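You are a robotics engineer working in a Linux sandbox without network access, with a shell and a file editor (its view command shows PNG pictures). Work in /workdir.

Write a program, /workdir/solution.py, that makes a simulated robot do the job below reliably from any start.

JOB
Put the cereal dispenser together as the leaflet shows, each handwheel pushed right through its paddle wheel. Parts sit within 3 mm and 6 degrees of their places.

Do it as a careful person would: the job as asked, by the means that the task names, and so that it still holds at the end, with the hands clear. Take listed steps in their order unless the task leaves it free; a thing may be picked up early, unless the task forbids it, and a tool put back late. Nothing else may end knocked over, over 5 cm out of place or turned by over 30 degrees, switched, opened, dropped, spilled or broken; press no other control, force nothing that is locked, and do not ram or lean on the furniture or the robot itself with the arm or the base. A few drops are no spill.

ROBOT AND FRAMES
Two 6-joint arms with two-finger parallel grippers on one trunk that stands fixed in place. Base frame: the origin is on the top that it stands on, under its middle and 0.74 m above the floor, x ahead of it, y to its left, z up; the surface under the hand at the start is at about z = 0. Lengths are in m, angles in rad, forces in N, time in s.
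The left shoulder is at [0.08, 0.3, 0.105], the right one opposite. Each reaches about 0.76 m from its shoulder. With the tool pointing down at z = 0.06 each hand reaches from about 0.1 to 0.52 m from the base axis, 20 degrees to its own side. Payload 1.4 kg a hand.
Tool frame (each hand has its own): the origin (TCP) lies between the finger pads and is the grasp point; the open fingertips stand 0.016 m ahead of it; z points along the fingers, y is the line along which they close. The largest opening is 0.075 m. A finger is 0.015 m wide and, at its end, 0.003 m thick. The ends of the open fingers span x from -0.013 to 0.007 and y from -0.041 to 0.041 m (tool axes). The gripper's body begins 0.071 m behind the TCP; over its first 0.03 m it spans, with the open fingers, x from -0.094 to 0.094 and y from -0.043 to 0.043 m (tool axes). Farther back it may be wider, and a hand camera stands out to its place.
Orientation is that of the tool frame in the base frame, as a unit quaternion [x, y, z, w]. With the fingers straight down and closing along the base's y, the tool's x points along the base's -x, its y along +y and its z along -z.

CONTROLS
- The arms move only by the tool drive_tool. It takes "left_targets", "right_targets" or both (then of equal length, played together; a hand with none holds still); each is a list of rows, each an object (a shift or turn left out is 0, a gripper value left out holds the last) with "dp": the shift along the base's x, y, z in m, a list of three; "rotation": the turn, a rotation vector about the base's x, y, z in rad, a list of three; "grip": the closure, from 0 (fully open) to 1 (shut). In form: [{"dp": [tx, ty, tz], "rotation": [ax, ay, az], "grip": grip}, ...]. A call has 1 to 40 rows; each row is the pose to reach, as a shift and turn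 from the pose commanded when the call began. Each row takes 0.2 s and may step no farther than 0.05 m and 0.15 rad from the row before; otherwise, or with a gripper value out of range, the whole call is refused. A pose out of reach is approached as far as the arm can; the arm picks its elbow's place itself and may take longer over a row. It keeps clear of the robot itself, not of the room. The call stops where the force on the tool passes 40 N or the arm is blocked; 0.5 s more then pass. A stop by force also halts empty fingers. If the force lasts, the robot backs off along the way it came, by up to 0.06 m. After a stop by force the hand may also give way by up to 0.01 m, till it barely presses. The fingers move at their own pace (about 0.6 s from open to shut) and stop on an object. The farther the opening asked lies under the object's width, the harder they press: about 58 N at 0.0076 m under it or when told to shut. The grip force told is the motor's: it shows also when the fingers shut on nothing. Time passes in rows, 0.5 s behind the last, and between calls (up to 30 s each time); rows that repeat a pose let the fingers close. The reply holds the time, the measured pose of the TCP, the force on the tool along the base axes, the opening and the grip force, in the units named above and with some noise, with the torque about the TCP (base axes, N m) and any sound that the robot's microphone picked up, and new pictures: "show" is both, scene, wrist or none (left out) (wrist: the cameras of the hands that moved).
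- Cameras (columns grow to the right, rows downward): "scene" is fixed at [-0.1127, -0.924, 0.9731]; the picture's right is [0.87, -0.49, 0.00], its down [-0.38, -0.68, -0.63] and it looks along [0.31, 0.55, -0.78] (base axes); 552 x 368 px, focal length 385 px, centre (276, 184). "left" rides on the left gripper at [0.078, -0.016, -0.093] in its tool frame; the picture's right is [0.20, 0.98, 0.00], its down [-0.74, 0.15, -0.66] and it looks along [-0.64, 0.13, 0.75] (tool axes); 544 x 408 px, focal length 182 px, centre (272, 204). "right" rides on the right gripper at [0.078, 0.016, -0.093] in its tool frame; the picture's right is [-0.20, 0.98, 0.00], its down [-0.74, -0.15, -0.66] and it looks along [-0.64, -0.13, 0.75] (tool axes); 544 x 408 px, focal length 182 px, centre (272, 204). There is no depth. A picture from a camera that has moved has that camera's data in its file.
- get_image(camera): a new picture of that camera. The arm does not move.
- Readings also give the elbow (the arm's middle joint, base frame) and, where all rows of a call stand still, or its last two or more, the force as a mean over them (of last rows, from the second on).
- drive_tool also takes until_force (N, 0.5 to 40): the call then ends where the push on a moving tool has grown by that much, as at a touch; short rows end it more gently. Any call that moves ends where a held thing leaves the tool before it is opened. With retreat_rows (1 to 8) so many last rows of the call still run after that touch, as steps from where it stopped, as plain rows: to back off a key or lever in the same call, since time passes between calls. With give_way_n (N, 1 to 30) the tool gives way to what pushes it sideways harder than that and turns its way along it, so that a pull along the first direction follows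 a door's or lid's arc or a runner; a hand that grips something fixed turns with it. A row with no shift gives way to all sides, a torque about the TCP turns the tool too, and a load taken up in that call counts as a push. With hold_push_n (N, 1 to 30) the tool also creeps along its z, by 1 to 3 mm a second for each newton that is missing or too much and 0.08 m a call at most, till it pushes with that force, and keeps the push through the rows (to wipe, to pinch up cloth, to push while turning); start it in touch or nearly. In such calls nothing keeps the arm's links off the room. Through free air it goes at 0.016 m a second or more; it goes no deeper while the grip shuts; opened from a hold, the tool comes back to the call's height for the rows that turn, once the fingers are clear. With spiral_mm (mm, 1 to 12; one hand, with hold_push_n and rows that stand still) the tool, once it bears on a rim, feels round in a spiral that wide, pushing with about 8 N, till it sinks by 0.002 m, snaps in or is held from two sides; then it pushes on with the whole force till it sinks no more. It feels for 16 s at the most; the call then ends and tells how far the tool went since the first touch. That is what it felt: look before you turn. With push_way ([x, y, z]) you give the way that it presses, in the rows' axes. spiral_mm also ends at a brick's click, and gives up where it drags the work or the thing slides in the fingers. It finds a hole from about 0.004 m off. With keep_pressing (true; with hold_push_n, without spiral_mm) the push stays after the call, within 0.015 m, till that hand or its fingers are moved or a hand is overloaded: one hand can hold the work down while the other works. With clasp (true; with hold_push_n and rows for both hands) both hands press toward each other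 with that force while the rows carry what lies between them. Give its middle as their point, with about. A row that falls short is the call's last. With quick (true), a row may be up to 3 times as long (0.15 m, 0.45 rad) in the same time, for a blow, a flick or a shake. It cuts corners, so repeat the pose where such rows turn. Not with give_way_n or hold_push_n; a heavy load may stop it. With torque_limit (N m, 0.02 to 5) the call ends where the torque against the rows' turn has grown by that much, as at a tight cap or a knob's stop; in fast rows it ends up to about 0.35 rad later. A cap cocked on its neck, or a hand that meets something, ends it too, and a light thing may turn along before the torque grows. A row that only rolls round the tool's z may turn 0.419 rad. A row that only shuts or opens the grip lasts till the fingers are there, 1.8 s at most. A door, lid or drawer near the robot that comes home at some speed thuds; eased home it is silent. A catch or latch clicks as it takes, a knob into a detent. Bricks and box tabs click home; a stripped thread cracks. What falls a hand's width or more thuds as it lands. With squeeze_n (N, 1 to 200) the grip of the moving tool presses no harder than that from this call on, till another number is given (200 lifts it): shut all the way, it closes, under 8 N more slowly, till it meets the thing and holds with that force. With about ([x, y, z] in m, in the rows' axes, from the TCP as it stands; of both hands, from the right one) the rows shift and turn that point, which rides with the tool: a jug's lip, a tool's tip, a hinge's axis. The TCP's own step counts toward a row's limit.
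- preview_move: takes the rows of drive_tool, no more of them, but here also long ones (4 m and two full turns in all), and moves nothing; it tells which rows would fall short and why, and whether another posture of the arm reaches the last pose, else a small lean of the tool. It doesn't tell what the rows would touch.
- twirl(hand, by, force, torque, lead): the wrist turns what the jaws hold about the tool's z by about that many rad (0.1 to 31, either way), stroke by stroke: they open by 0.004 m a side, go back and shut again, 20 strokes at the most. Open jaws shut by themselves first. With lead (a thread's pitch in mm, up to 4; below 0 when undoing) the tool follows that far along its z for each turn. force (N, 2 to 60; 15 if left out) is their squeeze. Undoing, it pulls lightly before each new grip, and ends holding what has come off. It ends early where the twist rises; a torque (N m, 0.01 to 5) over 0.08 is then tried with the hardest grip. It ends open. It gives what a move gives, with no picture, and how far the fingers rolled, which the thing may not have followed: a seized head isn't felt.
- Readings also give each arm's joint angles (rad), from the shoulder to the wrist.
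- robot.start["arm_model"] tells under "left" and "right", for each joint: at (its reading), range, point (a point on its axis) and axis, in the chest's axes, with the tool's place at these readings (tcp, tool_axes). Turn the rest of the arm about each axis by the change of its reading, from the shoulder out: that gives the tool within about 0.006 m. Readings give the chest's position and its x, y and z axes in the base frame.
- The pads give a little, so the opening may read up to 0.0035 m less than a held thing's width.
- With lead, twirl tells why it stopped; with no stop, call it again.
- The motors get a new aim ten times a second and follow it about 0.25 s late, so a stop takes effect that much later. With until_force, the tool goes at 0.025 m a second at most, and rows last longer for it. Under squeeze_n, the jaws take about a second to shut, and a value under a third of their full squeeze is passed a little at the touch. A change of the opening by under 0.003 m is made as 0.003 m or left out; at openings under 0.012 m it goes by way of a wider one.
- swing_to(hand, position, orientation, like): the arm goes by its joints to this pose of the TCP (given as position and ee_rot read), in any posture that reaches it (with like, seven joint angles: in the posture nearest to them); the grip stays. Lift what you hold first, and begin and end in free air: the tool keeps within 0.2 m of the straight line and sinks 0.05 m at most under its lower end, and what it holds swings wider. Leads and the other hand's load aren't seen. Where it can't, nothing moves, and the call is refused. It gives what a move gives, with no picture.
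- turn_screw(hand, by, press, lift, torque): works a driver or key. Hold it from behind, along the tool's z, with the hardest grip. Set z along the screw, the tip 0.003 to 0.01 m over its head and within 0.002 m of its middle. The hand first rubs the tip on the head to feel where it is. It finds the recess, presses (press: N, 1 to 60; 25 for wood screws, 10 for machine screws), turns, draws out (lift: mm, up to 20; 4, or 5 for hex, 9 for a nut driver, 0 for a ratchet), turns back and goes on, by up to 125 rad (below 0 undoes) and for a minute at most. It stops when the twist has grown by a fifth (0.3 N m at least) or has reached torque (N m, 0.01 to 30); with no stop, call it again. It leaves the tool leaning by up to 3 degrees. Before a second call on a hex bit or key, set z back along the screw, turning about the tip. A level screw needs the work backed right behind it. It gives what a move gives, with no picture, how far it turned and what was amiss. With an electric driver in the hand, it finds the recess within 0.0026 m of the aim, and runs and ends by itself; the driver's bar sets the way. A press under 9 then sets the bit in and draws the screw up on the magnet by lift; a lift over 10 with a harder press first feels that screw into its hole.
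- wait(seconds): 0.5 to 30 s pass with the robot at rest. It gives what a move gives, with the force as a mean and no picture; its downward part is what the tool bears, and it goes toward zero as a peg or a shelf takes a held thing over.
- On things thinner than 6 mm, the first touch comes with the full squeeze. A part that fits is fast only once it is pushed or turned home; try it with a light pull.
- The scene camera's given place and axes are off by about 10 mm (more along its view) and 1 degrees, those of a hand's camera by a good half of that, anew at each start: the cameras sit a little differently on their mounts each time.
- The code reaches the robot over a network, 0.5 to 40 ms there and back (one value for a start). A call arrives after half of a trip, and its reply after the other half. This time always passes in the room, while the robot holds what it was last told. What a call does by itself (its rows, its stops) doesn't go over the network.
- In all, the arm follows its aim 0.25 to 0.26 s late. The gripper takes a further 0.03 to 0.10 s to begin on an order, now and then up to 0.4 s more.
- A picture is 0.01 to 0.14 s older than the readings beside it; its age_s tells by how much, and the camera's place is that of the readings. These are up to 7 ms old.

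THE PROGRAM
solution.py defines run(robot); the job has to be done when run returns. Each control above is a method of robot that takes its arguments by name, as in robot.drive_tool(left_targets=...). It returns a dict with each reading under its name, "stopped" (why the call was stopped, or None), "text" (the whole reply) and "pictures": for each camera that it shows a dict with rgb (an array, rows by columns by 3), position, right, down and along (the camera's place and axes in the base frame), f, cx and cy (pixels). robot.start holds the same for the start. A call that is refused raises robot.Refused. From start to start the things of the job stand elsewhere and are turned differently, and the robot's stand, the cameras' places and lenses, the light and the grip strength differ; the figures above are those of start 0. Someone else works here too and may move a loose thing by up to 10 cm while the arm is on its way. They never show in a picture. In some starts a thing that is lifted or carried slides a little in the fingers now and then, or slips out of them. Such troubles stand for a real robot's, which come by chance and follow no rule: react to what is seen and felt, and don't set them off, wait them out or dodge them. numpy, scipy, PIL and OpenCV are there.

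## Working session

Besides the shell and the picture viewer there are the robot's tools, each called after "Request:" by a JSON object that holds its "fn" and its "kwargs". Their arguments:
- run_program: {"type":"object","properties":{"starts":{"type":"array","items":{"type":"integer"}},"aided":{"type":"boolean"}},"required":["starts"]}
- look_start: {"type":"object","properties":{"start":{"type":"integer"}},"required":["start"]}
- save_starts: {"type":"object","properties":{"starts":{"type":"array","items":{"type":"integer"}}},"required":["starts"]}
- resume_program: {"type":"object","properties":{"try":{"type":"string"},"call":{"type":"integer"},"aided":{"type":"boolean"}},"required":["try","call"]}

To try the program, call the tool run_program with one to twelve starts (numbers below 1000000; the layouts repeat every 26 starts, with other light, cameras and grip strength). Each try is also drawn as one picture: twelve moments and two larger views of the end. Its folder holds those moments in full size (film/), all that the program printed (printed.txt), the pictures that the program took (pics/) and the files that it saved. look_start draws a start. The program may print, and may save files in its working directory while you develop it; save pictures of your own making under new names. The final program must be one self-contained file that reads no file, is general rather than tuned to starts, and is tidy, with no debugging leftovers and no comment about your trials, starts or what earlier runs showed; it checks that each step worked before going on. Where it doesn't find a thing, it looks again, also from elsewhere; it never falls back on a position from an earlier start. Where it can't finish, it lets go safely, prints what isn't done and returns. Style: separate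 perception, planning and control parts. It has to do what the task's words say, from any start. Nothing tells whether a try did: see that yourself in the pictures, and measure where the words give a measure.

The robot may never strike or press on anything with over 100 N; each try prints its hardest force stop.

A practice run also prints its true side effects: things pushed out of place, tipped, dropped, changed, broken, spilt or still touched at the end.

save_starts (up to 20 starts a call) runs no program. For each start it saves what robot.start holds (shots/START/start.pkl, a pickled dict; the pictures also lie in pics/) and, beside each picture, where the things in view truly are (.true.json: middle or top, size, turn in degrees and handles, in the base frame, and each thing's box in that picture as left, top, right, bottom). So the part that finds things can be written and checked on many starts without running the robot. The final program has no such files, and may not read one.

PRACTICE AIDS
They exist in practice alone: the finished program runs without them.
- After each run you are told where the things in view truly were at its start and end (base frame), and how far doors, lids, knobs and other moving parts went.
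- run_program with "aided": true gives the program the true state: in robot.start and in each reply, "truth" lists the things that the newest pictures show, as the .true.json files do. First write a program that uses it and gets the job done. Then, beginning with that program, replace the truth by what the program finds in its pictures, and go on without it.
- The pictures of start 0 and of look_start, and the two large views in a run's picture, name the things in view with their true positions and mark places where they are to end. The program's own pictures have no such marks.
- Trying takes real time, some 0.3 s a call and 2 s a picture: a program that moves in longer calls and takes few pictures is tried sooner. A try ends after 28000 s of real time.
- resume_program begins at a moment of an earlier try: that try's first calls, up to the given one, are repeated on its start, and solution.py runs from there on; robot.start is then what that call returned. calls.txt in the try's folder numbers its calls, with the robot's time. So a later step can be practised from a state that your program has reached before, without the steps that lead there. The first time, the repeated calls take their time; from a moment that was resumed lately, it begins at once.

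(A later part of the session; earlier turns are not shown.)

```bash
cd /workdir && cat src/k_plan.py
```

```text
# ======================================================================================
# Planning: how to hold a part
# ======================================================================================

LEAST_GAP, LEAST_ROOM, LIFT = 5 * MM, 0.06, 0.025 * UP


class Place:
    """A pose for a part, with the way along which it comes out and the parts that it sits on or in."""

    def __init__(self, pose, way=LIFT, supports=()):
        self.pose, self.way, self.supports = pose, way, tuple(supports)


class Hold:
    """A way for a hand to hold a part at a place. The empty hand comes and goes by the shift back."""

    def __init__(self, hand, grasp, place, tool, back, cost):
        self.hand, self.grasp, self.place, self.tool, self.back, self.cost = hand, grasp, place, tool, back, cost


def reaches(world, hand, kind, place, grasps, taking):
    """The tool poses of each grasp's variants at a place (or a stack of them), and how awkward each is."""
    slants = kind.slants if taking and not place.supports else np.zeros(1)
    tips = at(z=14) @ turned(rot_x(slants)) @ at(z=-14)
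    variants = kind.symmetries[:, None] @ np.array([g.pose for g in grasps])[:, None, None] @ tips
    tools = place.pose[..., None, None, None, :, :] @ variants
    q, lifted = (joints_for(hand, pose) for pose in (tools, shifted(tools, place.way)))
    spare = np.minimum(world.tools[hand].spare(q), world.tools[hand].spare(lifted))
    costs = (np.array([g.cost for g in grasps])[:, None, None] + np.abs(slants) / (8 * DEG)
             + 2 * ramp(spare, 0.25, LEAST_ROOM) ** 2 + 0.6 * (q[..., 4] - np.pi / 2) ** 2 + 0.05 * q[..., 5] ** 2)
    for failed in world.setbacks:
        unlike = (apart(tools, failed.tool) / 0.03) ** 2 + (angle_between(tools, failed.tool) / (20 * DEG)) ** 2
        costs += (failed.hand == hand) * 1.8 * np.exp(-unlike)
    costs[(spare < LEAST_ROOM * grasps[0].margins) | (tools[..., 2, 2] > -0.2)] = np.inf
    return tools.reshape(tools.shape[:-4] + (-1, 4, 4)), costs.reshape(costs.shape[:-2] + (-1,))


def holds(world, hand, part, place, room, grasps, taking):
    """The best hold for each of the grasps that the hand can use at a place. The room has the part there."""
    found = {}
    if not grasps:
        return found
    tools, costs = reaches(world, hand, part.kind, place, grasps, taking)
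    openings = np.array([g.opening if taking else g.release() for g in grasps])
    top = carry(place.pose, part.kind.skin)[:, 2].max()
    for opening in set(openings):
        which, variant = np.nonzero(np.isfinite(costs) & (openings == opening)[:, None])
        if not len(which):
            continue
        tool, body = tools[which, variant], Body(world.tools[hand], room, opening)
        rise = np.maximum(top - carry(tool, [[0, 0, 0.016]])[:, :, 2], 0) + 0.012
        for back in (rise * UP, rise * tool[:, :3, 2] / np.minimum(tool[:, 2:3, 2], -0.5)):
            q = joints_for(hand, np.stack([shifted(tool, shift) for shift in (0, back / 2, back, place.way / 2, place.way)]))
            gap = body.clearance(q.reshape(-1, 6), (part,) + place.supports).reshape(5, -1).min(0)
            spare = body.spare(q[2])
            total = costs[which, variant] + 3 * ramp(gap, 0.012, LEAST_GAP) ** 2 + ramp(spare, 0.15, 0.03)
            for k in np.flatnonzero((gap > LEAST_GAP * grasps[0].margins) & (spare > 0.03)):
                grasp = grasps[which[k]]
                if grasp not in found or total[k] < found[grasp].cost:
                    found[grasp] = Hold(hand, grasp, place, tool[k], back[k], total[k])
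    return found


# ======================================================================================
# Planning: the leaflet's steps, and what to move next
# ======================================================================================

GENTLY, WIDELY, FIRMLY = ((2, 2.5), (3.5, 2.5), (5, 2.5)), ((3, 2.5), (5, 2.5), (7.5, 2.5)), ((2, 5), (3.5, 8), (5, 11))


class Seat:
    """Where a part belongs on its support. It comes in against the way, engaging over the last depth of it.

    Till it is snug, the hand feels round in circles, each with a radius and an aim beyond the seat.
    It lets go if no more than the slack is left. All is in millimetres.
    """

    def __init__(self, part, support, local, way, depth, feels=GENTLY, snug=3.0, slack=4.0):
        self.part, self.support, self.local = part, support, local
        self.way, self.depth, self.feels, self.snug, self.slack = (np.array(size) * MM for size in (way, depth, feels, snug, slack))
        self.shallow = depth < 10
        self.play = spread((1, 1, 0.4), (0.4, 15 if "wheel" in part.name else 0.4, 0.07 / part.kind.radius))

    def taken(self):
        return self.support is None or self.part.parent is self.support.part

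    def pose(self, site=None):
        """The pose as the parts under it stand now, or with the stand at another site."""
        if self.support is None:
            return self.part.pose() if site is None else site
        real = site is None and self.support.taken()
        return (self.support.part.pose() if real else self.support.pose(site)) @ self.local

    def direction(self):
        return self.pose()[:3, :3] @ unit(self.way)

    def pose_at(self, gap):
        return shifted(self.pose(), gap * self.direction())

    def stages(self):
        """Gaps to reach one after the other, past the rim and home, each with how far short the part may stay."""
        return [(self.depth - 7 * MM, 3.5 * MM), (0.0, self.slack)][self.shallow:]

    def off_centre(self):
        """How far the play of the parts under it has shifted the seat sideways."""
        return (self.pose() - self.pose(self.place().supports[-1].pose()))[:3, 3] * [1, 1, 0]

    def misfit(self, gap):
        """How far the part's leading end is off its pose at that gap: across the way at most, and along it."""
        skin, along = self.part.kind.skin, self.direction()
        heights = skin @ unit(self.way)
        leading = skin[heights < heights.min() + 8 * MM]
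        errors = carry(self.part.pose(), leading) - carry(self.pose_at(gap), leading)
        return norm(errors - np.outer(errors @ along, along)).max(), (np.mean(errors @ along) + np.max(errors @ along)) / 2

    def fault(self):
        """How far the part sits off its seat, as a share of what the job allows; a wheel may have any spin."""
        error = offset(self.local, self.part.local)
        error[4] *= "wheel" not in self.part.name
        perched = self.misfit(0.0)[1] / (0.5 * self.depth) if self.shallow else 0.0
        return max(norm(error[:3]) / (3 * MM), norm(error[3:]) / (6 * DEG), perched)

    def place(self, site=None):
        pose, supports, seat = self.pose(site), [], self.support
        while seat:
            supports, seat = supports + [seat.part], seat.support
        return Place(pose, pose[:3, :3] @ self.way, supports)


def leaflet_seats(world):
    """The seats in the leaflet's order; the stand's x runs from its orange label to its green one."""
    def twins(name):
        return sorted(world.named(name), key=lambda part: carry(inverse(stand.part.pose()), part.middle())[0])

    def coloured(name):
        return world.named("orange " + name) + world.named("green " + name)

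    stand = Seat(world.named("stand")[0], None, at(), (0, 0, 0), 0)
    tray = Seat(world.named("tray")[0], stand, at(z=16), (0, 0, 20), 4, WIDELY, -9, 4.5)
    bridge = Seat(world.named("bridge")[0], stand, at(z=116), (0, 0, 29), 20)
    chutes = [Seat(part, bridge, at(x, 0, -10), (0, 0, 25), 16) for part, x in zip(twins("chute"), (-WINDOW_X, WINDOW_X))]
    paddles = [Seat(part, chute, at(z=51), (0, 0, 42), 22) for part, chute in zip(twins("paddle wheel"), chutes)]
    wheels = [Seat(part, chute, at(0, -10.3, HOLE_Z), (0, -70, 0), 61, FIRMLY, 0.5)
              for part, chute in zip(coloured("handwheel"), chutes)]
    hoppers = [Seat(part, chute, at(z=60), (0, 0, 17), 6, GENTLY, 1.7, 2.1) for part, chute in zip(twins("hopper"), chutes)]
    lids = [Seat(part, hopper, at(z=123), (0, 0, 16), 7, (), slack=2.5) for part, hopper in zip(coloured("lid"), hoppers)]
    return [tray, bridge] + chutes + paddles + wheels + hoppers + lids


class Move:
    """Taking a part and putting it on its seat or, with none, on the table, where the onward hold takes it again."""

    def __init__(self, part, take, put, seat=None, onward=None):
        self.part, self.take, self.put, self.seat, self.onward = part, take, put, seat, onward
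        self.cost = take.cost + put.cost


PARKED = {"left": posture("left", 65 * DEG, np.array(0.25), np.array(0.23), 25 * DEG),
          "right": posture("right", -95 * DEG, np.array(0.3), np.array(0.23), 25 * DEG)}
SITES = frame(np.mgrid[0.28:0.345:0.015, -0.34:-0.11:0.02, 0:1].reshape(3, -1, 1).transpose(1, 2, 0),
              rot_z(np.array([-98, -90, -82]) * DEG)).reshape(-1, 4, 4)
LOOKOUTS = np.array([  # distance from the shoulder's axis, height, pitch
    (140, 180, 15), (200, 200, 20), (280, 190, 10), (360, 190, 10), (250, 300, 40), (350, 300, 35), (280, 380, 60)]) * [MM, MM, DEG]
TABLE_SPOTS = np.mgrid[0.1:0.45:0.02, -0.8:0.38:0.02, 0:1].reshape(3, -1, 1).transpose(1, 2, 0)
UNREACHABLE, MOST_MOVES, SPACING = 12.0, 4, 0.016


def other(hand):
    return "left" if hand == "right" else "right"


class Planner:
    def __init__(self, world):
        self.world, self.seats = world, leaflet_seats(world)
        self.stand = self.seats[0].support.part
        self.site = self.reviewed = None

    def open_seats(self):
        return [seat for seat in self.seats if not seat.taken()]

    def room(self, layout, hand, idle=None):
        idle = PARKED[other(hand)] if idle is None else idle
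        return Room(layout, self.world.rests + arm_boxes(other(hand), idle))

    def holds(self, part, place, layout, taking, grasps=None):
        """For each hand, the best hold for each grasp."""
        return {hand: holds(self.world, hand, part, place, self.room({**layout, part: place.pose}, hand),
                            list(part.kind.grasps if grasps is None else grasps[hand]), taking) for hand in SIDES}

    def source(self, part, layout):
        """Where a part is. One that hangs in its seat has to come out by the seat's way, and the stand is not lifted."""
        if part is self.stand:
            return Place(layout[part], 0 * UP)
        for seat in self.seats:
            place = seat.place()
            if seat.part.kind is part.kind and seat.support.taken() and apart(place.pose, layout[part]) < seat.depth + 0.02:
                return Place(layout[part], place.way, place.supports)
        return Place(layout[part])

    def present_hold(self, part):
        """How a part is held now, in the form in which holds are planned."""
        grasp = Grasp(inverse(part.local), part.grasp.width, part.grasp.opening, margins=0.4)
        hold = Hold(part.parent.hand, grasp, Place(part.pose()), part.parent.pose(), 0 * UP, 0.0)
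        return {hold.hand: {grasp: hold}, other(hold.hand): {}}

    def as_held(self, move):
        """The hold at the end of a move, now that the part is in the fingers, or None if it is not possible."""
        place = move.seat.place() if move.seat else move.put.place
        puts = self.holds(move.part, place, self.world.layout(), False, self.present_hold(move.part))
        return next(iter(puts[move.put.hand].values()), None)

    def direct(self, part, goal, layout, seat=None):
        if part.held():
            takes = self.present_hold(part)
            puts = self.holds(part, goal, layout, False, takes)
            return [Move(part, takes[hand][grasp], put, seat) for hand in SIDES for grasp, put in puts[hand].items()]
        puts = self.holds(part, goal, layout, False)
        takes = self.holds(part, self.source(part, layout), layout, True, puts)
        moves = [Move(part, take, puts[hand][grasp], seat) for hand in SIDES for grasp, take in takes[hand].items()]
        return sorted(moves, key=lambda move: move.cost)

    def layout_before(self, seat, layout, site=None):
        """How things will stand when it is this seat's turn."""
        earlier = self.seats[:self.seats.index(seat)]
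        moved = {} if site is None else {self.stand: site}
        return {**layout, **moved, **{s.part: s.pose(site) for s in earlier if site is not None or not s.taken()}}

    def spots(self, part, layout, keep_free):
        """Poses in which the part can lie on the table, and a cost for how near they are to other things.

        Parts that are left out of the layout could be cleared away, at a cost.
        """
        kind = part.kind
        spun = kind.lies[0] @ kind.symmetries @ inverse(kind.lies[0])
        yaws = np.arange(0, 2 * np.pi / np.sum(spun[:, 2, 2] > 0.999) - 1e-6, (10 if kind.radius > 0.1 else 22.5) * DEG)
        poses = frame(TABLE_SPOTS, rot_z(yaws)).reshape(-1, 4, 4) @ kind.lies[0]
        fixed = [box for hand in SIDES for box in arm_boxes(hand, PARKED[hand])]
        room = Room({p: pose for p, pose in layout.items() if p is not part}, self.world.rests + fixed + keep_free)
        gaps = room.floor_gaps(carry(poses, kind.skin)).min(1)
        poses, costs = poses[gaps > SPACING], 2.5 * ramp(gaps[gaps > SPACING], 0.06, SPACING) ** 2
        for p, pose in self.world.layout().items():
            if p not in layout and p is not part:
                costs += 2 * (Room({p: pose}, []).floor_gaps(carry(poses, kind.skin)).min(1) < SPACING + 0.01)
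        return poses, costs

    def keep_free(self, part):
        """The table around the stand, where no part is to be set down; tall ones keep farther off."""
        margin = 45 if part.kind.middle[2] > 0.05 else 5
        here, site = self.stand.pose(), self.seats[0].support.pose(self.site)
        return [(here @ at(z=10), (145, 67, 10)), (site @ at(0, -margin, 10), (140 + margin, 62 + 2 * margin, 10))]

    def rough_costs(self, part, poses, partners, taking):
        """The least cost at each pose, by reach alone, of a hold together with its partner at the other end."""
        best = np.full(len(poses), np.inf)
        for hand, paired in partners.items():
            grasps = sorted(paired, key=lambda grasp: paired[grasp].cost)[:10]
            near = np.flatnonzero(norm((poses[:, :3, 3] - arm_root(hand))[:, :2]) < 0.62)
            for rows in np.array_split(near, len(near) // 200 + 1) if grasps and len(near) else []:
                costs = reaches(self.world, hand, part.kind, Place(poses[rows]), grasps, taking)[1].min(-1)
                best[rows] = np.minimum(best[rows], (costs + [paired[g].cost for g in grasps]).min(-1))
        return best

    def set_aside(self, seat, layout, keep_free=()):
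        """Moves that lay a part on the table where it can be taken to its seat from, the best first."""
        part = seat.part
        if part.times_moved >= MOST_MOVES and not part.held():
            return []
        source = Place(part.pose()) if part.held() else self.source(part, layout)
        takes = self.present_hold(part) if part.held() else self.holds(part, source, layout, True)
        later = self.layout_before(seat, layout, self.site)
        finals = self.holds(part, seat.place(self.site), later, False)
        poses, costs = self.spots(part, layout, self.keep_free(part) + list(keep_free))
        costs += 2 * apart(poses, source.pose) + 2 * apart(poses, seat.pose(self.site))
        costs[(apart(poses, source.pose) < 0.03) & (angle_between(poses, source.pose) < 15 * DEG) & (not part.held())] = np.inf
        totals = costs + self.rough_costs(part, poses, takes, False)
        totals[np.isfinite(totals)] += self.rough_costs(part, poses[np.isfinite(totals)], finals, True)
        moves = []
        for _ in range(120):
            k = np.argmin(totals) if len(totals) else None
            if k is None or totals[k] > min([move.cost + 0.3 for move in moves], default=1e9):
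                break
            totals[(apart(poses, poses[k]) < 0.03) & (angle_between(poses, poses[k]) < 12 * DEG)] += 0.5
            totals[k], spot = np.inf, Place(poses[k])
            again = self.holds(part, spot, later, True, finals)
            onward = min((Move(part, hold, finals[hand][grasp]) for hand in SIDES for grasp, hold in again[hand].items()),
                         key=lambda move: move.cost, default=None)
            for hand, puts in self.holds(part, spot, layout, False, takes).items() if onward else []:
                for grasp, put in puts.items():
                    moves.append(Move(part, takes[hand][grasp], put, onward=onward.take))
                    moves[-1].cost += onward.cost + costs[k]
        return sorted(moves, key=lambda move: move.cost)

    def lay_down(self, part):
        """Moves that only get a held part safely onto the table."""
        layout, takes = self.world.layout(), self.present_hold(part)
        poses, costs = self.spots(part, layout, [])
        costs += 3 * apart(poses, part.pose()) + self.rough_costs(part, poses, takes, False)
        for pose in poses[np.argsort(costs)[:40]]:
            for hand, puts in self.holds(part, Place(pose), layout, False, takes).items():
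                yield from (Move(part, takes[hand][grasp], put) for grasp, put in puts.items())

    def site_cost(self, site, takers, bound=np.inf):
        """How awkward the rest of the job is with the stand at this site; a part may have to change hands first."""
        total = 0.0
        for seat in self.open_seats()[::-1]:
            if total < bound:
                found = self.holds(seat.part, seat.place(site), self.layout_before(seat, {}, site), False)
                total += min([hold.cost + 6 * max(hold.cost - 1.2, 0) + 2.5 * (hand not in takers[seat])
                              for hand in SIDES for hold in found[hand].values()] + [UNREACHABLE])
        return total

    def in_the_way(self, site, layout):
        """The seats whose parts lie where the stand would pass on its way to the site."""
        sweep = Room({}, [(blend(self.stand.pose(), site, share) @ at(z=10), (140, 62, 10)) for share in (0.3, 0.65, 1.0)])
        return [seat for seat in self.open_seats() if seat.part in layout
                and sweep.gaps(carry(layout[seat.part], seat.part.kind.skin) * [1, 1, 0]).min() < 0.012]

    def choose_site(self, layout):
        """Where the stand should be for the hands to work on it with ease, or None if it may as well stay."""
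        here = self.stand.pose()
        takers = {seat: [hand for hand, found in self.holds(seat.part, Place(seat.part.pose()), {}, True).items() if found]
                  for seat in self.open_seats()}
        least, best = self.site_cost(here, takers) - 2.5, None
        sites = SITES[Room({}, self.world.rests).floor_gaps(carry(SITES, self.stand.kind.skin)).min(1) > 0.012]
        efforts = [20 * apart(site, here) + 6 * angle_between(site, here) + 2 * len(self.in_the_way(site, layout)) for site in sites]
        for k in np.argsort(efforts)[:60]:
            cost = efforts[k] + self.site_cost(sites[k], takers, least - efforts[k] - 1)
            if cost < least - 1:
                least, best = cost + 0.7, sites[k]
        return best

    def shift_stand(self, layout):
        """Moves that bring the stand to a handy site, or clear its way there."""
        here = self.stand.pose()
        if self.reviewed is None or apart(here, self.reviewed) > 0.015 or angle_between(here, self.reviewed) > 5 * DEG:
            self.reviewed, self.site = here, self.choose_site(layout) if self.stand.times_moved < MOST_MOVES else None
        if self.site is not None:
            blockers, slide = self.in_the_way(self.site, layout), Place(self.site, 0 * UP)
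            for seat in blockers:
                yield from self.set_aside(seat, layout)[:3]
            if blockers:
                yield from self.make_way(self.set_aside(blockers[0], self.bare(blockers[0].part)))
            else:
                yield from self.direct(self.stand, slide, layout)[:4]
                yield from self.make_way(self.direct(self.stand, slide, self.bare(self.stand)))
        self.site = None

    def bare(self, part):
        """The layout without the loose parts but this one."""
        loose = [seat.part for seat in self.open_seats() if seat.part is not part]
        return {p: pose for p, pose in self.world.layout().items() if p not in loose}

    def hinders(self, other, move):
        """Whether a loose part keeps a move from being made."""
        layout = {**self.bare(move.part), other: other.pose()}
        gap = Room({other: other.pose()}, []).floor_gaps(carry(move.put.place.pose, move.part.kind.skin)).min()
        return (move.onward and gap < SPACING + 0.002) or not all(
            holds(self.world, hold.hand, move.part, hold.place, self.room({**layout, move.part: hold.place.pose}, hold.hand),
                  [hold.grasp], hold is not move.put) for hold in (move.take, move.put, move.onward) if hold)

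    def make_way(self, wanted):
        """Moves that clear away what hinders one of the wanted moves, the one that is least hindered first."""
        layout = self.world.layout()
        hindered = [([seat for seat in self.open_seats() if seat.part in layout and seat.part is not move.part
                      and self.hinders(seat.part, move)], move) for move in wanted[:10]]
        for seats, move in sorted(hindered, key=lambda entry: len(entry[0]) + 9 * (not entry[0]))[:3]:
            half = np.abs(move.part.kind.skin).max(0) / MM + 60
            for seat in seats:
                yield from self.set_aside(seat, layout, [(hold.place.pose, half) for hold in (move.take, move.put)])[:2]

    def will_be_blocked(self, seat, layout):
        """Whether the growing dispenser would keep the hands from a part that is needed later."""
        later = self.layout_before(seat, layout)
        if self.direct(seat.part, seat.place(), later):
            return False
        takes = self.holds(seat.part, self.source(seat.part, layout), later, True)
        return min([hold.cost for hand in SIDES for hold in takes[hand].values()], default=UNREACHABLE) > 3.5

    def moves(self):
        """What could be moved next, the best first."""
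        layout, seats = self.world.layout(), self.open_seats()
        first = seats[0]
        for seat in seats:
            if seat.part.held():
                if seat is first and self.stand.known:
                    yield from (move for move in self.direct(seat.part, seat.place(), layout, seat) if move.put.cost < 5)
                yield from self.set_aside(seat, layout)[:8]
                yield from self.lay_down(seat.part)
                return
        if not (first.part.known and self.stand.known):
            return
        yield from self.shift_stand(layout)
        for seat in seats[1:]:
            if seat.part.known and self.will_be_blocked(seat, layout):
                yield from self.set_aside(seat, layout)[:3]
        direct = self.direct(first.part, first.place(), layout, first)
        yield from (move for move in direct if move.cost < 6)
        yield from sorted(self.set_aside(first, layout) + direct, key=lambda move: move.cost + 2 * (move.seat is None))[:8]
        bare = self.bare(first.part)
        yield from self.make_way(self.direct(first.part, first.place(), bare, first))
        yield from self.make_way(self.set_aside(first, bare))

    def has_routes(self, move):
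        part, tool, layout = move.part, self.world.tools[move.put.hand], self.world.layout()
        joints = lambda hold, shift: joints_for(tool.hand, shifted(hold.tool, shift))
        empty = Body(tool, self.room(layout, tool.hand), move.take.grasp.opening)
        laden = Body(tool, self.room({p: pose for p, pose in layout.items() if p is not part}, tool.hand), move.take.grasp.width,
                     carry(inverse(move.take.tool) @ move.take.place.pose, part.kind.skin))
        lifted = tool.joints() if part.held() else joints(move.take, move.take.place.way)
        return ((part is self.stand or Route(laden, lifted, joints(move.put, move.put.place.way)).find() is not None)
                and (part.held() or Route(empty, PARKED[tool.hand], joints(move.take, move.take.back)).find() is not None))

    def next_move(self):
        return next(filter(self.has_routes, islice(self.moves(), 40)), None)


def showing(world, hand, poses, points):
    """How well, from 0 to 1, each of some points shows to a hand's camera past the open fingers, from each tool pose."""
    mount, balls = world.cameras[hand].local, gripper_balls(hand, WIDEST)[:FINGER_COUNT + 11]
    seen, centres = carry(inverse(poses @ mount), points), carry(inverse(mount), balls[:, :3])
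    hidden = np.any(unit(seen) @ unit(centres).T > np.cos((balls[:, 3] + 6 * MM) / norm(centres)), -1)
    return ramp(unit(seen)[..., 2], 0.6, 0.85) * np.minimum(0.25 / norm(seen), 1) * ~hidden


def lookouts(world, points, weights, visited):
    """Hands and tool poses from which to look at weighted points, the best first; what has been looked at counts less."""
    ranked = []
    for hand, pose in visited:
        weights = weights * (1 - 0.8 * showing(world, hand, pose, points))
    for hand, tool in world.tools.items():
        body = Body(tool, Room(world.layout(), arm_boxes(other(hand), PARKED[other(hand)])), WIDEST)
        q = np.concatenate([posture(hand, azimuth * DEG, *LOOKOUTS.T) for azimuth in range(-110, 111, 15)])
        q = np.concatenate([q + [0, 0, 0, 0, lean, roll] for lean, roll in ((0, 0), (0, -1.2), (0, 1.2), (-0.5, 0), (0.5, 0))])
        poses = tool_pose(hand, q[(tool.spare(q) > 0.1) & (body.clearance(q) > 0.03)])
        merits = showing(world, hand, poses, points) ** 2 @ weights
        for earlier_hand, earlier in visited:
            merits *= ramp(apart(poses @ world.cameras[hand].local, earlier @ world.cameras[earlier_hand].local), -0.02, 0.2)
        ranked += [(merit, hand, pose) for merit, pose in zip(merits, poses)]
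    return sorted(ranked, key=lambda entry: -entry[0])
```

```bash
cd /workdir && cat src/m_control.py src/n_handle.py
```

```text
# ======================================================================================
# Control: moving an arm and its fingers
# ======================================================================================

TREMOR = np.array([1.3, 1.0, -1.0, 1.0, 1.0, 1.0])
ROW_SHIFT, ROW_TURN, MOST_ROWS, STOP_GAP = 0.048, 0.145, 40, 1.2 * DEG


class Trouble(Exception):
    """Something did not work as planned."""


class Change(Trouble):
    """A thing has moved or slipped, so the plan no longer holds."""


class Cramped(Trouble):
    """A row came too near the robot itself, or a joint's stop."""


class DeadEnd(Exception):
    """The job cannot be finished."""


def dead_bands(q):
    """How far each joint's aim has to lead before it moves; shoulder and elbow stick more as they bear more."""
    upper = UPPER_ARM * np.sin(q[..., 1])
    fore = (rot_y(q[..., 1] + q[..., 2] - np.pi / 2) @ FOREARM)[..., 0]
    bands = np.zeros(q.shape) + [0.4, 0.45, 0.75, 1.42, 1.0, 0.78]
    bands[..., 1] += np.abs(4.5 * upper + 3.0 * fore + 0.1)
    bands[..., 2] += np.abs(2.1 * fore)
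    return bands * DEG


def paced(q, durations):
    """Resamples postures so that each step lasts one row; the durations of the given steps are in rows."""
    clock = np.r_[0, np.cumsum(durations + 1e-9)]
    ticks = np.linspace(0, clock[-1], int(np.ceil(clock[-1])) + 1)[1:]
    return np.stack([np.interp(ticks, clock, joint) for joint in q.T], 1)


class Arm:
    """Drives one arm to true poses. Its aim is the posture last commanded, as the motors read it."""

    def __init__(self, robot, world, hand):
        self.robot, self.world, self.hand, self.tool = robot, world, hand, world.tools[hand]
        self.aim, self.reply, self.vigour = self.tool.q.copy(), robot.start, np.ones(6)

    def send(self, rows, grip=None):
        base, poses = tool_pose(self.hand, self.aim), tool_pose(self.hand, rows)
        targets = [{"dp": (pose[:3, 3] - base[:3, 3]).tolist(), "rotation": rot_log(pose[:3, :3] @ base[:3, :3].T).tolist()}
                   for pose in poses]
        if grip is not None:
            targets[0]["grip"] = float(np.clip(1 - grip / WIDEST, 0, 1))
        try:
            self.reply = self.robot.drive_tool(**{self.hand + "_targets": targets})
        except self.robot.Refused as refusal:
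            raise Trouble(f"a move was refused: {refusal}") from refusal
        self.world.note(self.reply)
        self.aim = self.tool.q.copy()
        if self.reply["stopped"]:
            raise Trouble(f"the {self.hand} arm {self.reply['stopped']}")
        if "short by" in self.reply["text"]:
            raise Cramped(f"the {self.hand} arm does not reach there")
        self.aim = rows[-1].copy()

    def readings_for(self, pose):
        """The joints' readings for a true pose. Where a joint is at its stop, the tool leans rather than leave its place."""
        q, error = joints_for(self.hand, pose) - self.tool.misreading(), self.tool.misreading()
        free = (q > LOWER + STOP_GAP) & (q < UPPER - STOP_GAP)
        q = np.clip(q, LOWER + STOP_GAP, UPPER - STOP_GAP)
        for _ in range(0 if free.all() else 4):
            reached, weights = tool_pose(self.hand, q + error), 1 / spread(1, 3)
            slopes = jacobian(self.hand, q + error, reached)[:, free] * weights[:, None]
            q[free] += np.linalg.lstsq(slopes, offset(reached, pose) * weights, rcond=1e-3)[0]
        return q

    def drive(self, rows, grip=None):
        """Runs through postures, as the motors read them, with more rows where a step is too long."""
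        steps, rows = [], np.clip(rows, LOWER + STOP_GAP, UPPER - STOP_GAP)
        for a, b in zip([self.aim, *rows], rows):
            poses = tool_pose(self.hand, np.array([a, b]))
            count = int(max(apart(*poses) / ROW_SHIFT, angle_between(*poses) / ROW_TURN)) + 1
            steps += list(np.linspace(a, b, count + 1)[1:])
        for chunk in np.array_split(np.array(steps), (len(steps) - 1) // MOST_ROWS + 1):
            self.send(chunk, grip)

    def trembling(self, rows, tail, strength=1.0):
        """Adds the small to and fro that frees the joints from their friction, dying away over the tail."""
        sizes = strength * np.r_[np.full(len(rows), 1.65), np.linspace(1.95, 1.05, tail), 0]
        rows = np.concatenate([rows, np.repeat(rows[-1:], tail + 1, 0)])
        return rows + (sizes * (-1) ** np.arange(len(rows)))[:, None] * TREMOR * self.vigour * dead_bands(rows)

    def learn_from_rest(self):
        """In free air and after a tremor the arm should rest where it is aimed; a joint that stuck needs more vigour."""
        errors = self.tool.q - self.aim
        self.vigour = np.clip(self.vigour + 0.15 * ramp(np.abs(errors), 0.25 * DEG, 0.5 * DEG) - 0.03, 0.95, 1.35)
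        self.aim += 0.6 * errors

    def travel(self, path, body, grip=None, settle=False):
        """Follows true postures, slower where little room is left and toward the ends."""
        q = dense(path, 0.006)
        poses = tool_pose(self.hand, q)
        turns_by = angle_between(poses[1:], poses[:-1])
        strides = np.maximum(apart(poses[1:], poses[:-1]), 0.2 * turns_by)
        gone = np.cumsum(strides)
        speeds = np.minimum(np.clip(0.8 * body.clearance(q[1:]), 0.011, 0.04), 0.01 + 0.6 * np.minimum(gone, gone[-1] - gone))
        rows = paced(q, np.maximum(strides / speeds, np.maximum(turns_by, np.abs(np.diff(q, axis=0)).max(1)) / 0.125))
        lead = 0.8 * dead_bands(rows) * np.tanh(np.diff(rows, axis=0, prepend=q[:1]) / 0.006)
        rows = rows - self.tool.misreading()
        self.drive(np.concatenate([rows + lead, self.trembling(rows[-1:], 7) if settle else rows[-1:] + lead[-1:]]), grip)
        self.aim = np.clip(self.aim, self.tool.q - 3 * DEG, self.tool.q + 3 * DEG)
        if settle:
            self.learn_from_rest()

    def glide(self, targets, step=4 * MM, tail=8, free=True):
        """Moves the tool straight through true poses, freed from friction."""
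        poses = [self.tool.pose()]
        for target in targets:
            start = poses[-1]
            count = int(max(apart(start, target), 0.12 * angle_between(start, target)) / step) + 1
            poses += [blend(start, target, share) for share in np.linspace(0, 1, count + 1)[1:]]
        rows = np.array([self.readings_for(pose) for pose in poses[1:]])
        lead = 0.2 * dead_bands(rows) * np.tanh(np.diff(rows, axis=0, prepend=self.tool.q[None]) / 0.006)
        lead[-1] = 0
        try:
            self.drive(self.trembling(rows + lead, tail))
        except Cramped:
            self.drive(self.trembling(rows[np.argmin(norm(rows - self.aim)):], tail, 0.45))
        if free:
            if apart(self.tool.pose(), poses[-1]) > 6 * MM and norm(self.reply[self.hand + "_contact_force"]) > 12:
                raise Trouble(f"the {self.hand} hand has met something")
            self.learn_from_rest()

    def circle(self, target, along, radius):
        """Leads the tool once round a true pose, across the way along which it presses."""
        across = np.linalg.svd(along[None])[2][1:]
        angles = np.linspace(0, 2.5 * np.pi, 11)
        radii = radius * np.r_[0.6, np.ones(9), 0.5]
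        shifts = radii[:, None] * np.c_[np.cos(angles), np.sin(angles)] @ across
        rows = joints_for(self.hand, shifted(target, np.r_[shifts, [0 * along]])) - self.tool.misreading()
        self.drive(self.trembling(rows, 2))

    def haul(self, path):
        """Moves the tool along true poses against a drag, aiming ahead by as much as the soft joints give."""
        lead, k = np.zeros(6), 0
        for _ in range(len(path) + 8):
            wanted = self.readings_for(path[k])
            self.drive(np.linspace(self.aim, wanted + lead, 4)[1:])
            lead = np.clip(lead + 0.7 * (wanted - self.tool.q), -22 * DEG, 22 * DEG)
            behind = apart(self.tool.pose(), path[k])
            if k == len(path) - 1 and behind < 4 * MM:
                break
            k = min(k + (behind < 0.012), len(path) - 1)

    def relax(self):
        count = int(np.abs(self.aim - self.tool.q).max() / (3 * DEG)) + 1
        self.drive(np.linspace(self.aim, self.tool.q, count + 1)[1:])

    def grip(self, opening):
        self.send(self.aim[None], opening)


# ======================================================================================
# Control: taking a part, putting it in its place and checking that it is there
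# ======================================================================================

PRESS = 2.5 * MM


class Hand:
    """One arm, guided by the eyes."""

    def __init__(self, robot, world, eyes, name):
        self.world, self.eyes, self.name = world, eyes, name
        self.arm, self.tool = Arm(robot, world, name), world.tools[name]
        self.gripped = None

    def look(self, watched=()):
        return self.eyes.look(self.name, watched)

    def body(self, opening=0.0):
        """The arm, with what it holds, in the room as it is now."""
        idle = self.world.tools[other(self.name)]
        room = Room(self.world.layout(), self.world.rests + arm_boxes(idle.hand, idle.joints()))
        load = [carry(part.local, part.kind.skin) for part in self.world.known() if part.parent is self.tool]
        return Body(self.tool, room, max(opening, self.tool.opening), *load)

    def go(self, goal, grip=None, settle=False, short=0.0):
        """Goes to a tool pose, or stops that far short of it. Tells whether there was a way to go."""
        body = self.body(grip or 0.0)
        path = Route(body, self.tool.joints(), joints_for(self.name, goal)).find()
        if path is None:
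            raise Trouble(f"the {self.name} arm finds no clear way")
        path = dense(path, 0.01)
        count = np.flatnonzero(apart(tool_pose(self.name, path), goal) >= short).max(initial=0)
        if count:
            self.arm.travel(path[:count + 1], body, grip, settle)
        return count > 0

    def park(self):
        if np.abs(self.tool.joints() - PARKED[self.name]).max() > 8 * DEG:
            self.go(tool_pose(self.name, PARKED[self.name]))

    def rise(self):
        """Goes straight up from the start, over everything that stands on the table."""
        start = self.tool.pose()
        outward = unit((start[:3, 3] - arm_root(self.name)) * [1, 1, 0])
        pitched = rot_exp(np.cross(outward, UP) * 22 * DEG) @ start[:3, :3]
        poses = np.array([start, shifted(start, 0.015 * UP), frame(start[:3, 3] + 0.1 * UP - 0.04 * outward, pitched)])
        self.arm.travel(joints_for(self.name, poses), self.body())

    def withdraw(self, shift):
        self.arm.glide([shifted(self.tool.pose(), shift)], step=5 * MM, tail=3, free=False)

    def confirm(self, part, expected):
        """Makes sure that a part still lies where the plan has it. Tells whether it showed."""
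        sight = self.look([part])
        if part.misses or not part.known:
            raise Change(f"the {part.name} is not where it was")
        part.relabel(part.pose(), expected)
        if apart(part.pose(), expected) > 0.012 or angle_between(part.pose(), expected) > 10 * DEG:
            raise Change(f"the {part.name} has moved")
        return part in sight.fits

    def approach(self, part, hold):
        """Brings the open hand over a part, with a look from a safe distance on the way."""
        relative = inverse(hold.place.pose) @ hold.tool
        hover = lambda: shifted(part.pose() @ relative, hold.back)
        if self.go(hover(), hold.grasp.opening, short=0.08):
            self.confirm(part, hold.place.pose)
        self.go(hover(), hold.grasp.opening, settle=True)
        for _ in range(3):
            if not self.confirm(part, hold.place.pose):
                raise Trouble(f"the {part.name} does not show from above")
            if apart(self.tool.pose(), hover()) < 6 * MM:
                break
            self.arm.glide([hover()])
        return hover(), part.pose() @ relative

    def close_on(self, part, hover, target, grasp):
        self.arm.glide([hover, target], step=5 * MM)
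        if apart(self.tool.pose(), target) > 1.5 * MM:
            self.arm.glide([target])
        self.arm.grip(0.0)
        if abs(self.tool.opening + 1.2 * MM - grasp.width) > 4 * MM:
            raise Trouble(f"the fingers did not close on the {part.name} as they should")

    def take(self, part, hold):
        hover, target = self.approach(part, hold)
        try:
            self.close_on(part, hover, target, hold.grasp)
        except Trouble:
            self.arm.relax()
            self.arm.grip(hold.grasp.opening)
            self.withdraw(hover[:3, 3] - self.tool.pose()[:3, 3])
            raise
        variants = part.kind.symmetries @ hold.grasp.pose
        actual = inverse(part.pose()) @ self.tool.pose()
        nominal = variants[np.argmin(angle_between(variants, actual) + 10 * apart(variants, actual))]
        grasp = nudged(nominal, offset(nominal, actual) * [1, 0, 1, 0, 1, 0])
        part.put(self.tool, inverse(grasp), spread((2, 0.7, 2), (1.5, 3, 1.5)))
        part.grasp, self.gripped = hold.grasp, self.tool.opening
        self.withdraw(hold.place.way)
        self.watch_held(part)

    def watch_held(self, part, others=()):
        """Sees how a part sits in the fingers now, and whether some others have moved. Tells what showed."""
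        part.loosen(spread((0.5, 0.2, 0.5), (0.3, 0.6, 0.3)))
        sight = self.look([part, *others])
        if part.misses == 1:
            sight = self.look([part, *others])
        if self.has_lost(part):
            raise Change(f"the {part.name} has slipped out of the fingers")
        return sight.fits

    def has_lost(self, part):
        return self.tool.opening < self.gripped - 5 * MM or (part.misses > 1 and self.tool.opening < 0.5 * self.gripped + 0.3 * MM)

    def carry_near(self, part, place):
        """Carries a part toward its place, and makes sure from a safe distance that nothing has moved there."""
        supports = [(support, support.pose()) for support in place.supports]
        if self.go(shifted(place.pose, place.way) @ inverse(part.local), short=0.11):
            self.eyes.look("scene")
            self.watch_held(part, place.supports[-1:])
        if any(not support.known or apart(support.pose(), pose) > 0.015 for support, pose in supports):
            raise Change("the stand has moved")

    def vantage(self, part, seat):
        """A tool pose near the front of a seat from which its supports show past the held part, and whether they will."""
        front, body = seat.pose_at(norm(seat.way)) @ inverse(part.local), self.body()
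        draws = np.random.default_rng(0).uniform(-1, 1, (2, 120, 3))
        tilts = Rotation.from_rotvec(draws[0] * np.linspace(-0.3, 0.55, 120).clip(0)[:, None]).as_matrix()
        poses = frame(front[:3, 3] + draws[1] * [0.065, 0.065, 0.02] + 0.035 * UP, tilts @ front[:3, :3])
        q = joints_for(self.name, poses)
        poses = poses[(body.spare(q) > 0.1) & (body.clearance(q) > 0.02)]
        shown = np.array([self.eyes.would_show(self.name, pose, seat.place().supports).sum() for pose in poses])
        for k in np.argsort(1500 * apart(poses, front) + 200 * angle_between(poses, front) - 80 * np.sqrt(np.minimum(shown, 200) / 30)):
            if Route(body, *joints_for(self.name, np.array([poses[k], front]))).is_straight(0.01):
                return poses[k], shown[k] > 60
        return front, False

    def align(self, part, seat):
        """Brings a held part right in front of its seat, looking and correcting in turn, and asking less each time."""
        ready = seat.depth + 3 * MM
        for slack in np.geomspace(1, 3.5, 14) * MM:
            self.arm.glide([seat.pose_at(ready) @ inverse(part.local)])
            across, along = seat.misfit(ready)
            if across < slack and abs(along) < 2 * slack:
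                self.watch_held(part)
                if part.misses > 1:
                    raise Trouble(f"it does not show how the {part.name} sits in the fingers")
                across, along = seat.misfit(ready)
                if across < 1.2 * slack and abs(along) < 3 * slack:
                    return
        raise Trouble(f"the {part.name} does not come in line with its place")

    def press(self, part, seat, gap, slack):
        """Moves a held part on till that gap is left, feeling round where it bears on a rim. Tells if it got there."""
        target = lambda beyond: seat.pose_at(gap or -beyond) @ inverse(part.local)
        self.arm.glide([target(PRESS)], step=2 * MM, tail=5, free=False)
        for radius, beyond in seat.feels:
            if seat.misfit(gap)[1] < (0.8 * slack if gap else seat.snug):
                break
            self.arm.circle(target(beyond), seat.direction(), radius)
        self.watch_held(part)
        return seat.misfit(gap)[1] < slack

    def insert(self, part, seat):
        front, supports = lambda: seat.pose_at(norm(seat.way)) @ inverse(part.local), seat.place().supports
        vantage, in_sight = self.vantage(part, seat)
        self.go(vantage)
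        if not set(supports) & set(self.watch_held(part, supports[-1:])) and in_sight:
            raise Trouble(f"the place for the {part.name} does not show")
        self.go(front(), settle=True)
        for _ in range(3):
            self.align(part, seat)
            if all(self.press(part, seat, *stage) for stage in seat.stages()):
                return
            self.withdraw((seat.depth + 3 * MM - seat.misfit(0.0)[1]) * seat.direction())
        self.arm.glide([front()], tail=3)
        raise Trouble(f"the {part.name} does not go in")

    def centre(self, part, seat):
        """Draws the parts under a seated one back to the middle of their play."""
        if seat.shallow and norm(seat.off_centre()) > 0.8 * MM:
            self.arm.glide([shifted(seat.pose_at(-1 * MM), -seat.off_centre()) @ inverse(part.local)], tail=6, free=False)

    def set_down(self, part, place):
        tool = lambda shift: shifted(place.pose, shift) @ inverse(part.local)
        self.go(tool(place.way))
        self.watch_held(part)
        self.arm.glide([tool(place.way / 3), tool(-1.5 * MM * UP)], tail=4, free=False)
        if (part.pose() - place.pose)[2, 3] > 6 * MM:
            self.withdraw(place.way)
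            raise Trouble(f"the {part.name} does not come down on the table")

    def slide(self, part, place):
        """Draws a heavy part over the table."""
        start = level(part.pose(), part.kind)
        count = int(max(apart(start, place.pose), part.kind.radius * angle_between(start, place.pose)) / 0.01) + 1
        self.arm.haul([blend(start, place.pose, k / count) @ inverse(start) @ self.tool.pose() for k in range(1, count + 1)])
        part.loosen(spread((3, 1, 3), (2, 6, 2)))
        self.watch_held(part)

    def let_go(self, part, seat):
        self.arm.relax()
        self.arm.grip(part.grasp.release())
        if seat:
            part.put(seat.support.part, seat.local, seat.play)
            seat.support.part.loosen(spread((1, 1, 0), (0, 0, 0.3)))
        else:
            part.lay(level(part.pose(), part.kind), 5, 4)

    def put(self, part, hold, seat):
        """Brings a held part to its place and lets go. Tells whether it then showed."""
        if seat:
            self.carry_near(part, hold.place)
            self.insert(part, seat)
            self.centre(part, seat)
        elif hold.place.way.any():
            self.carry_near(part, hold.place)
            self.set_down(part, hold.place)
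        else:
            self.slide(part, hold.place)
        self.let_go(part, seat)
        self.withdraw(hold.back)
        return part in self.look([part]).fits


def level(pose, kind):
    """The resting pose nearest to a pose."""
    lies = np.concatenate([lie @ kind.symmetries for lie in kind.lies])
    lie = lies[np.argmax(lies[:, 2, :3] @ pose[2, :3])]
    turn = pose[:3, :3] @ lie[:3, :3].T
    flat = rot_z(np.arctan2(turn[1, 0] - turn[0, 1], turn[0, 0] + turn[1, 1]))
    return frame(np.r_[pose[:2, 3], lie[2, 3]], flat @ lie[:3, :3])
```

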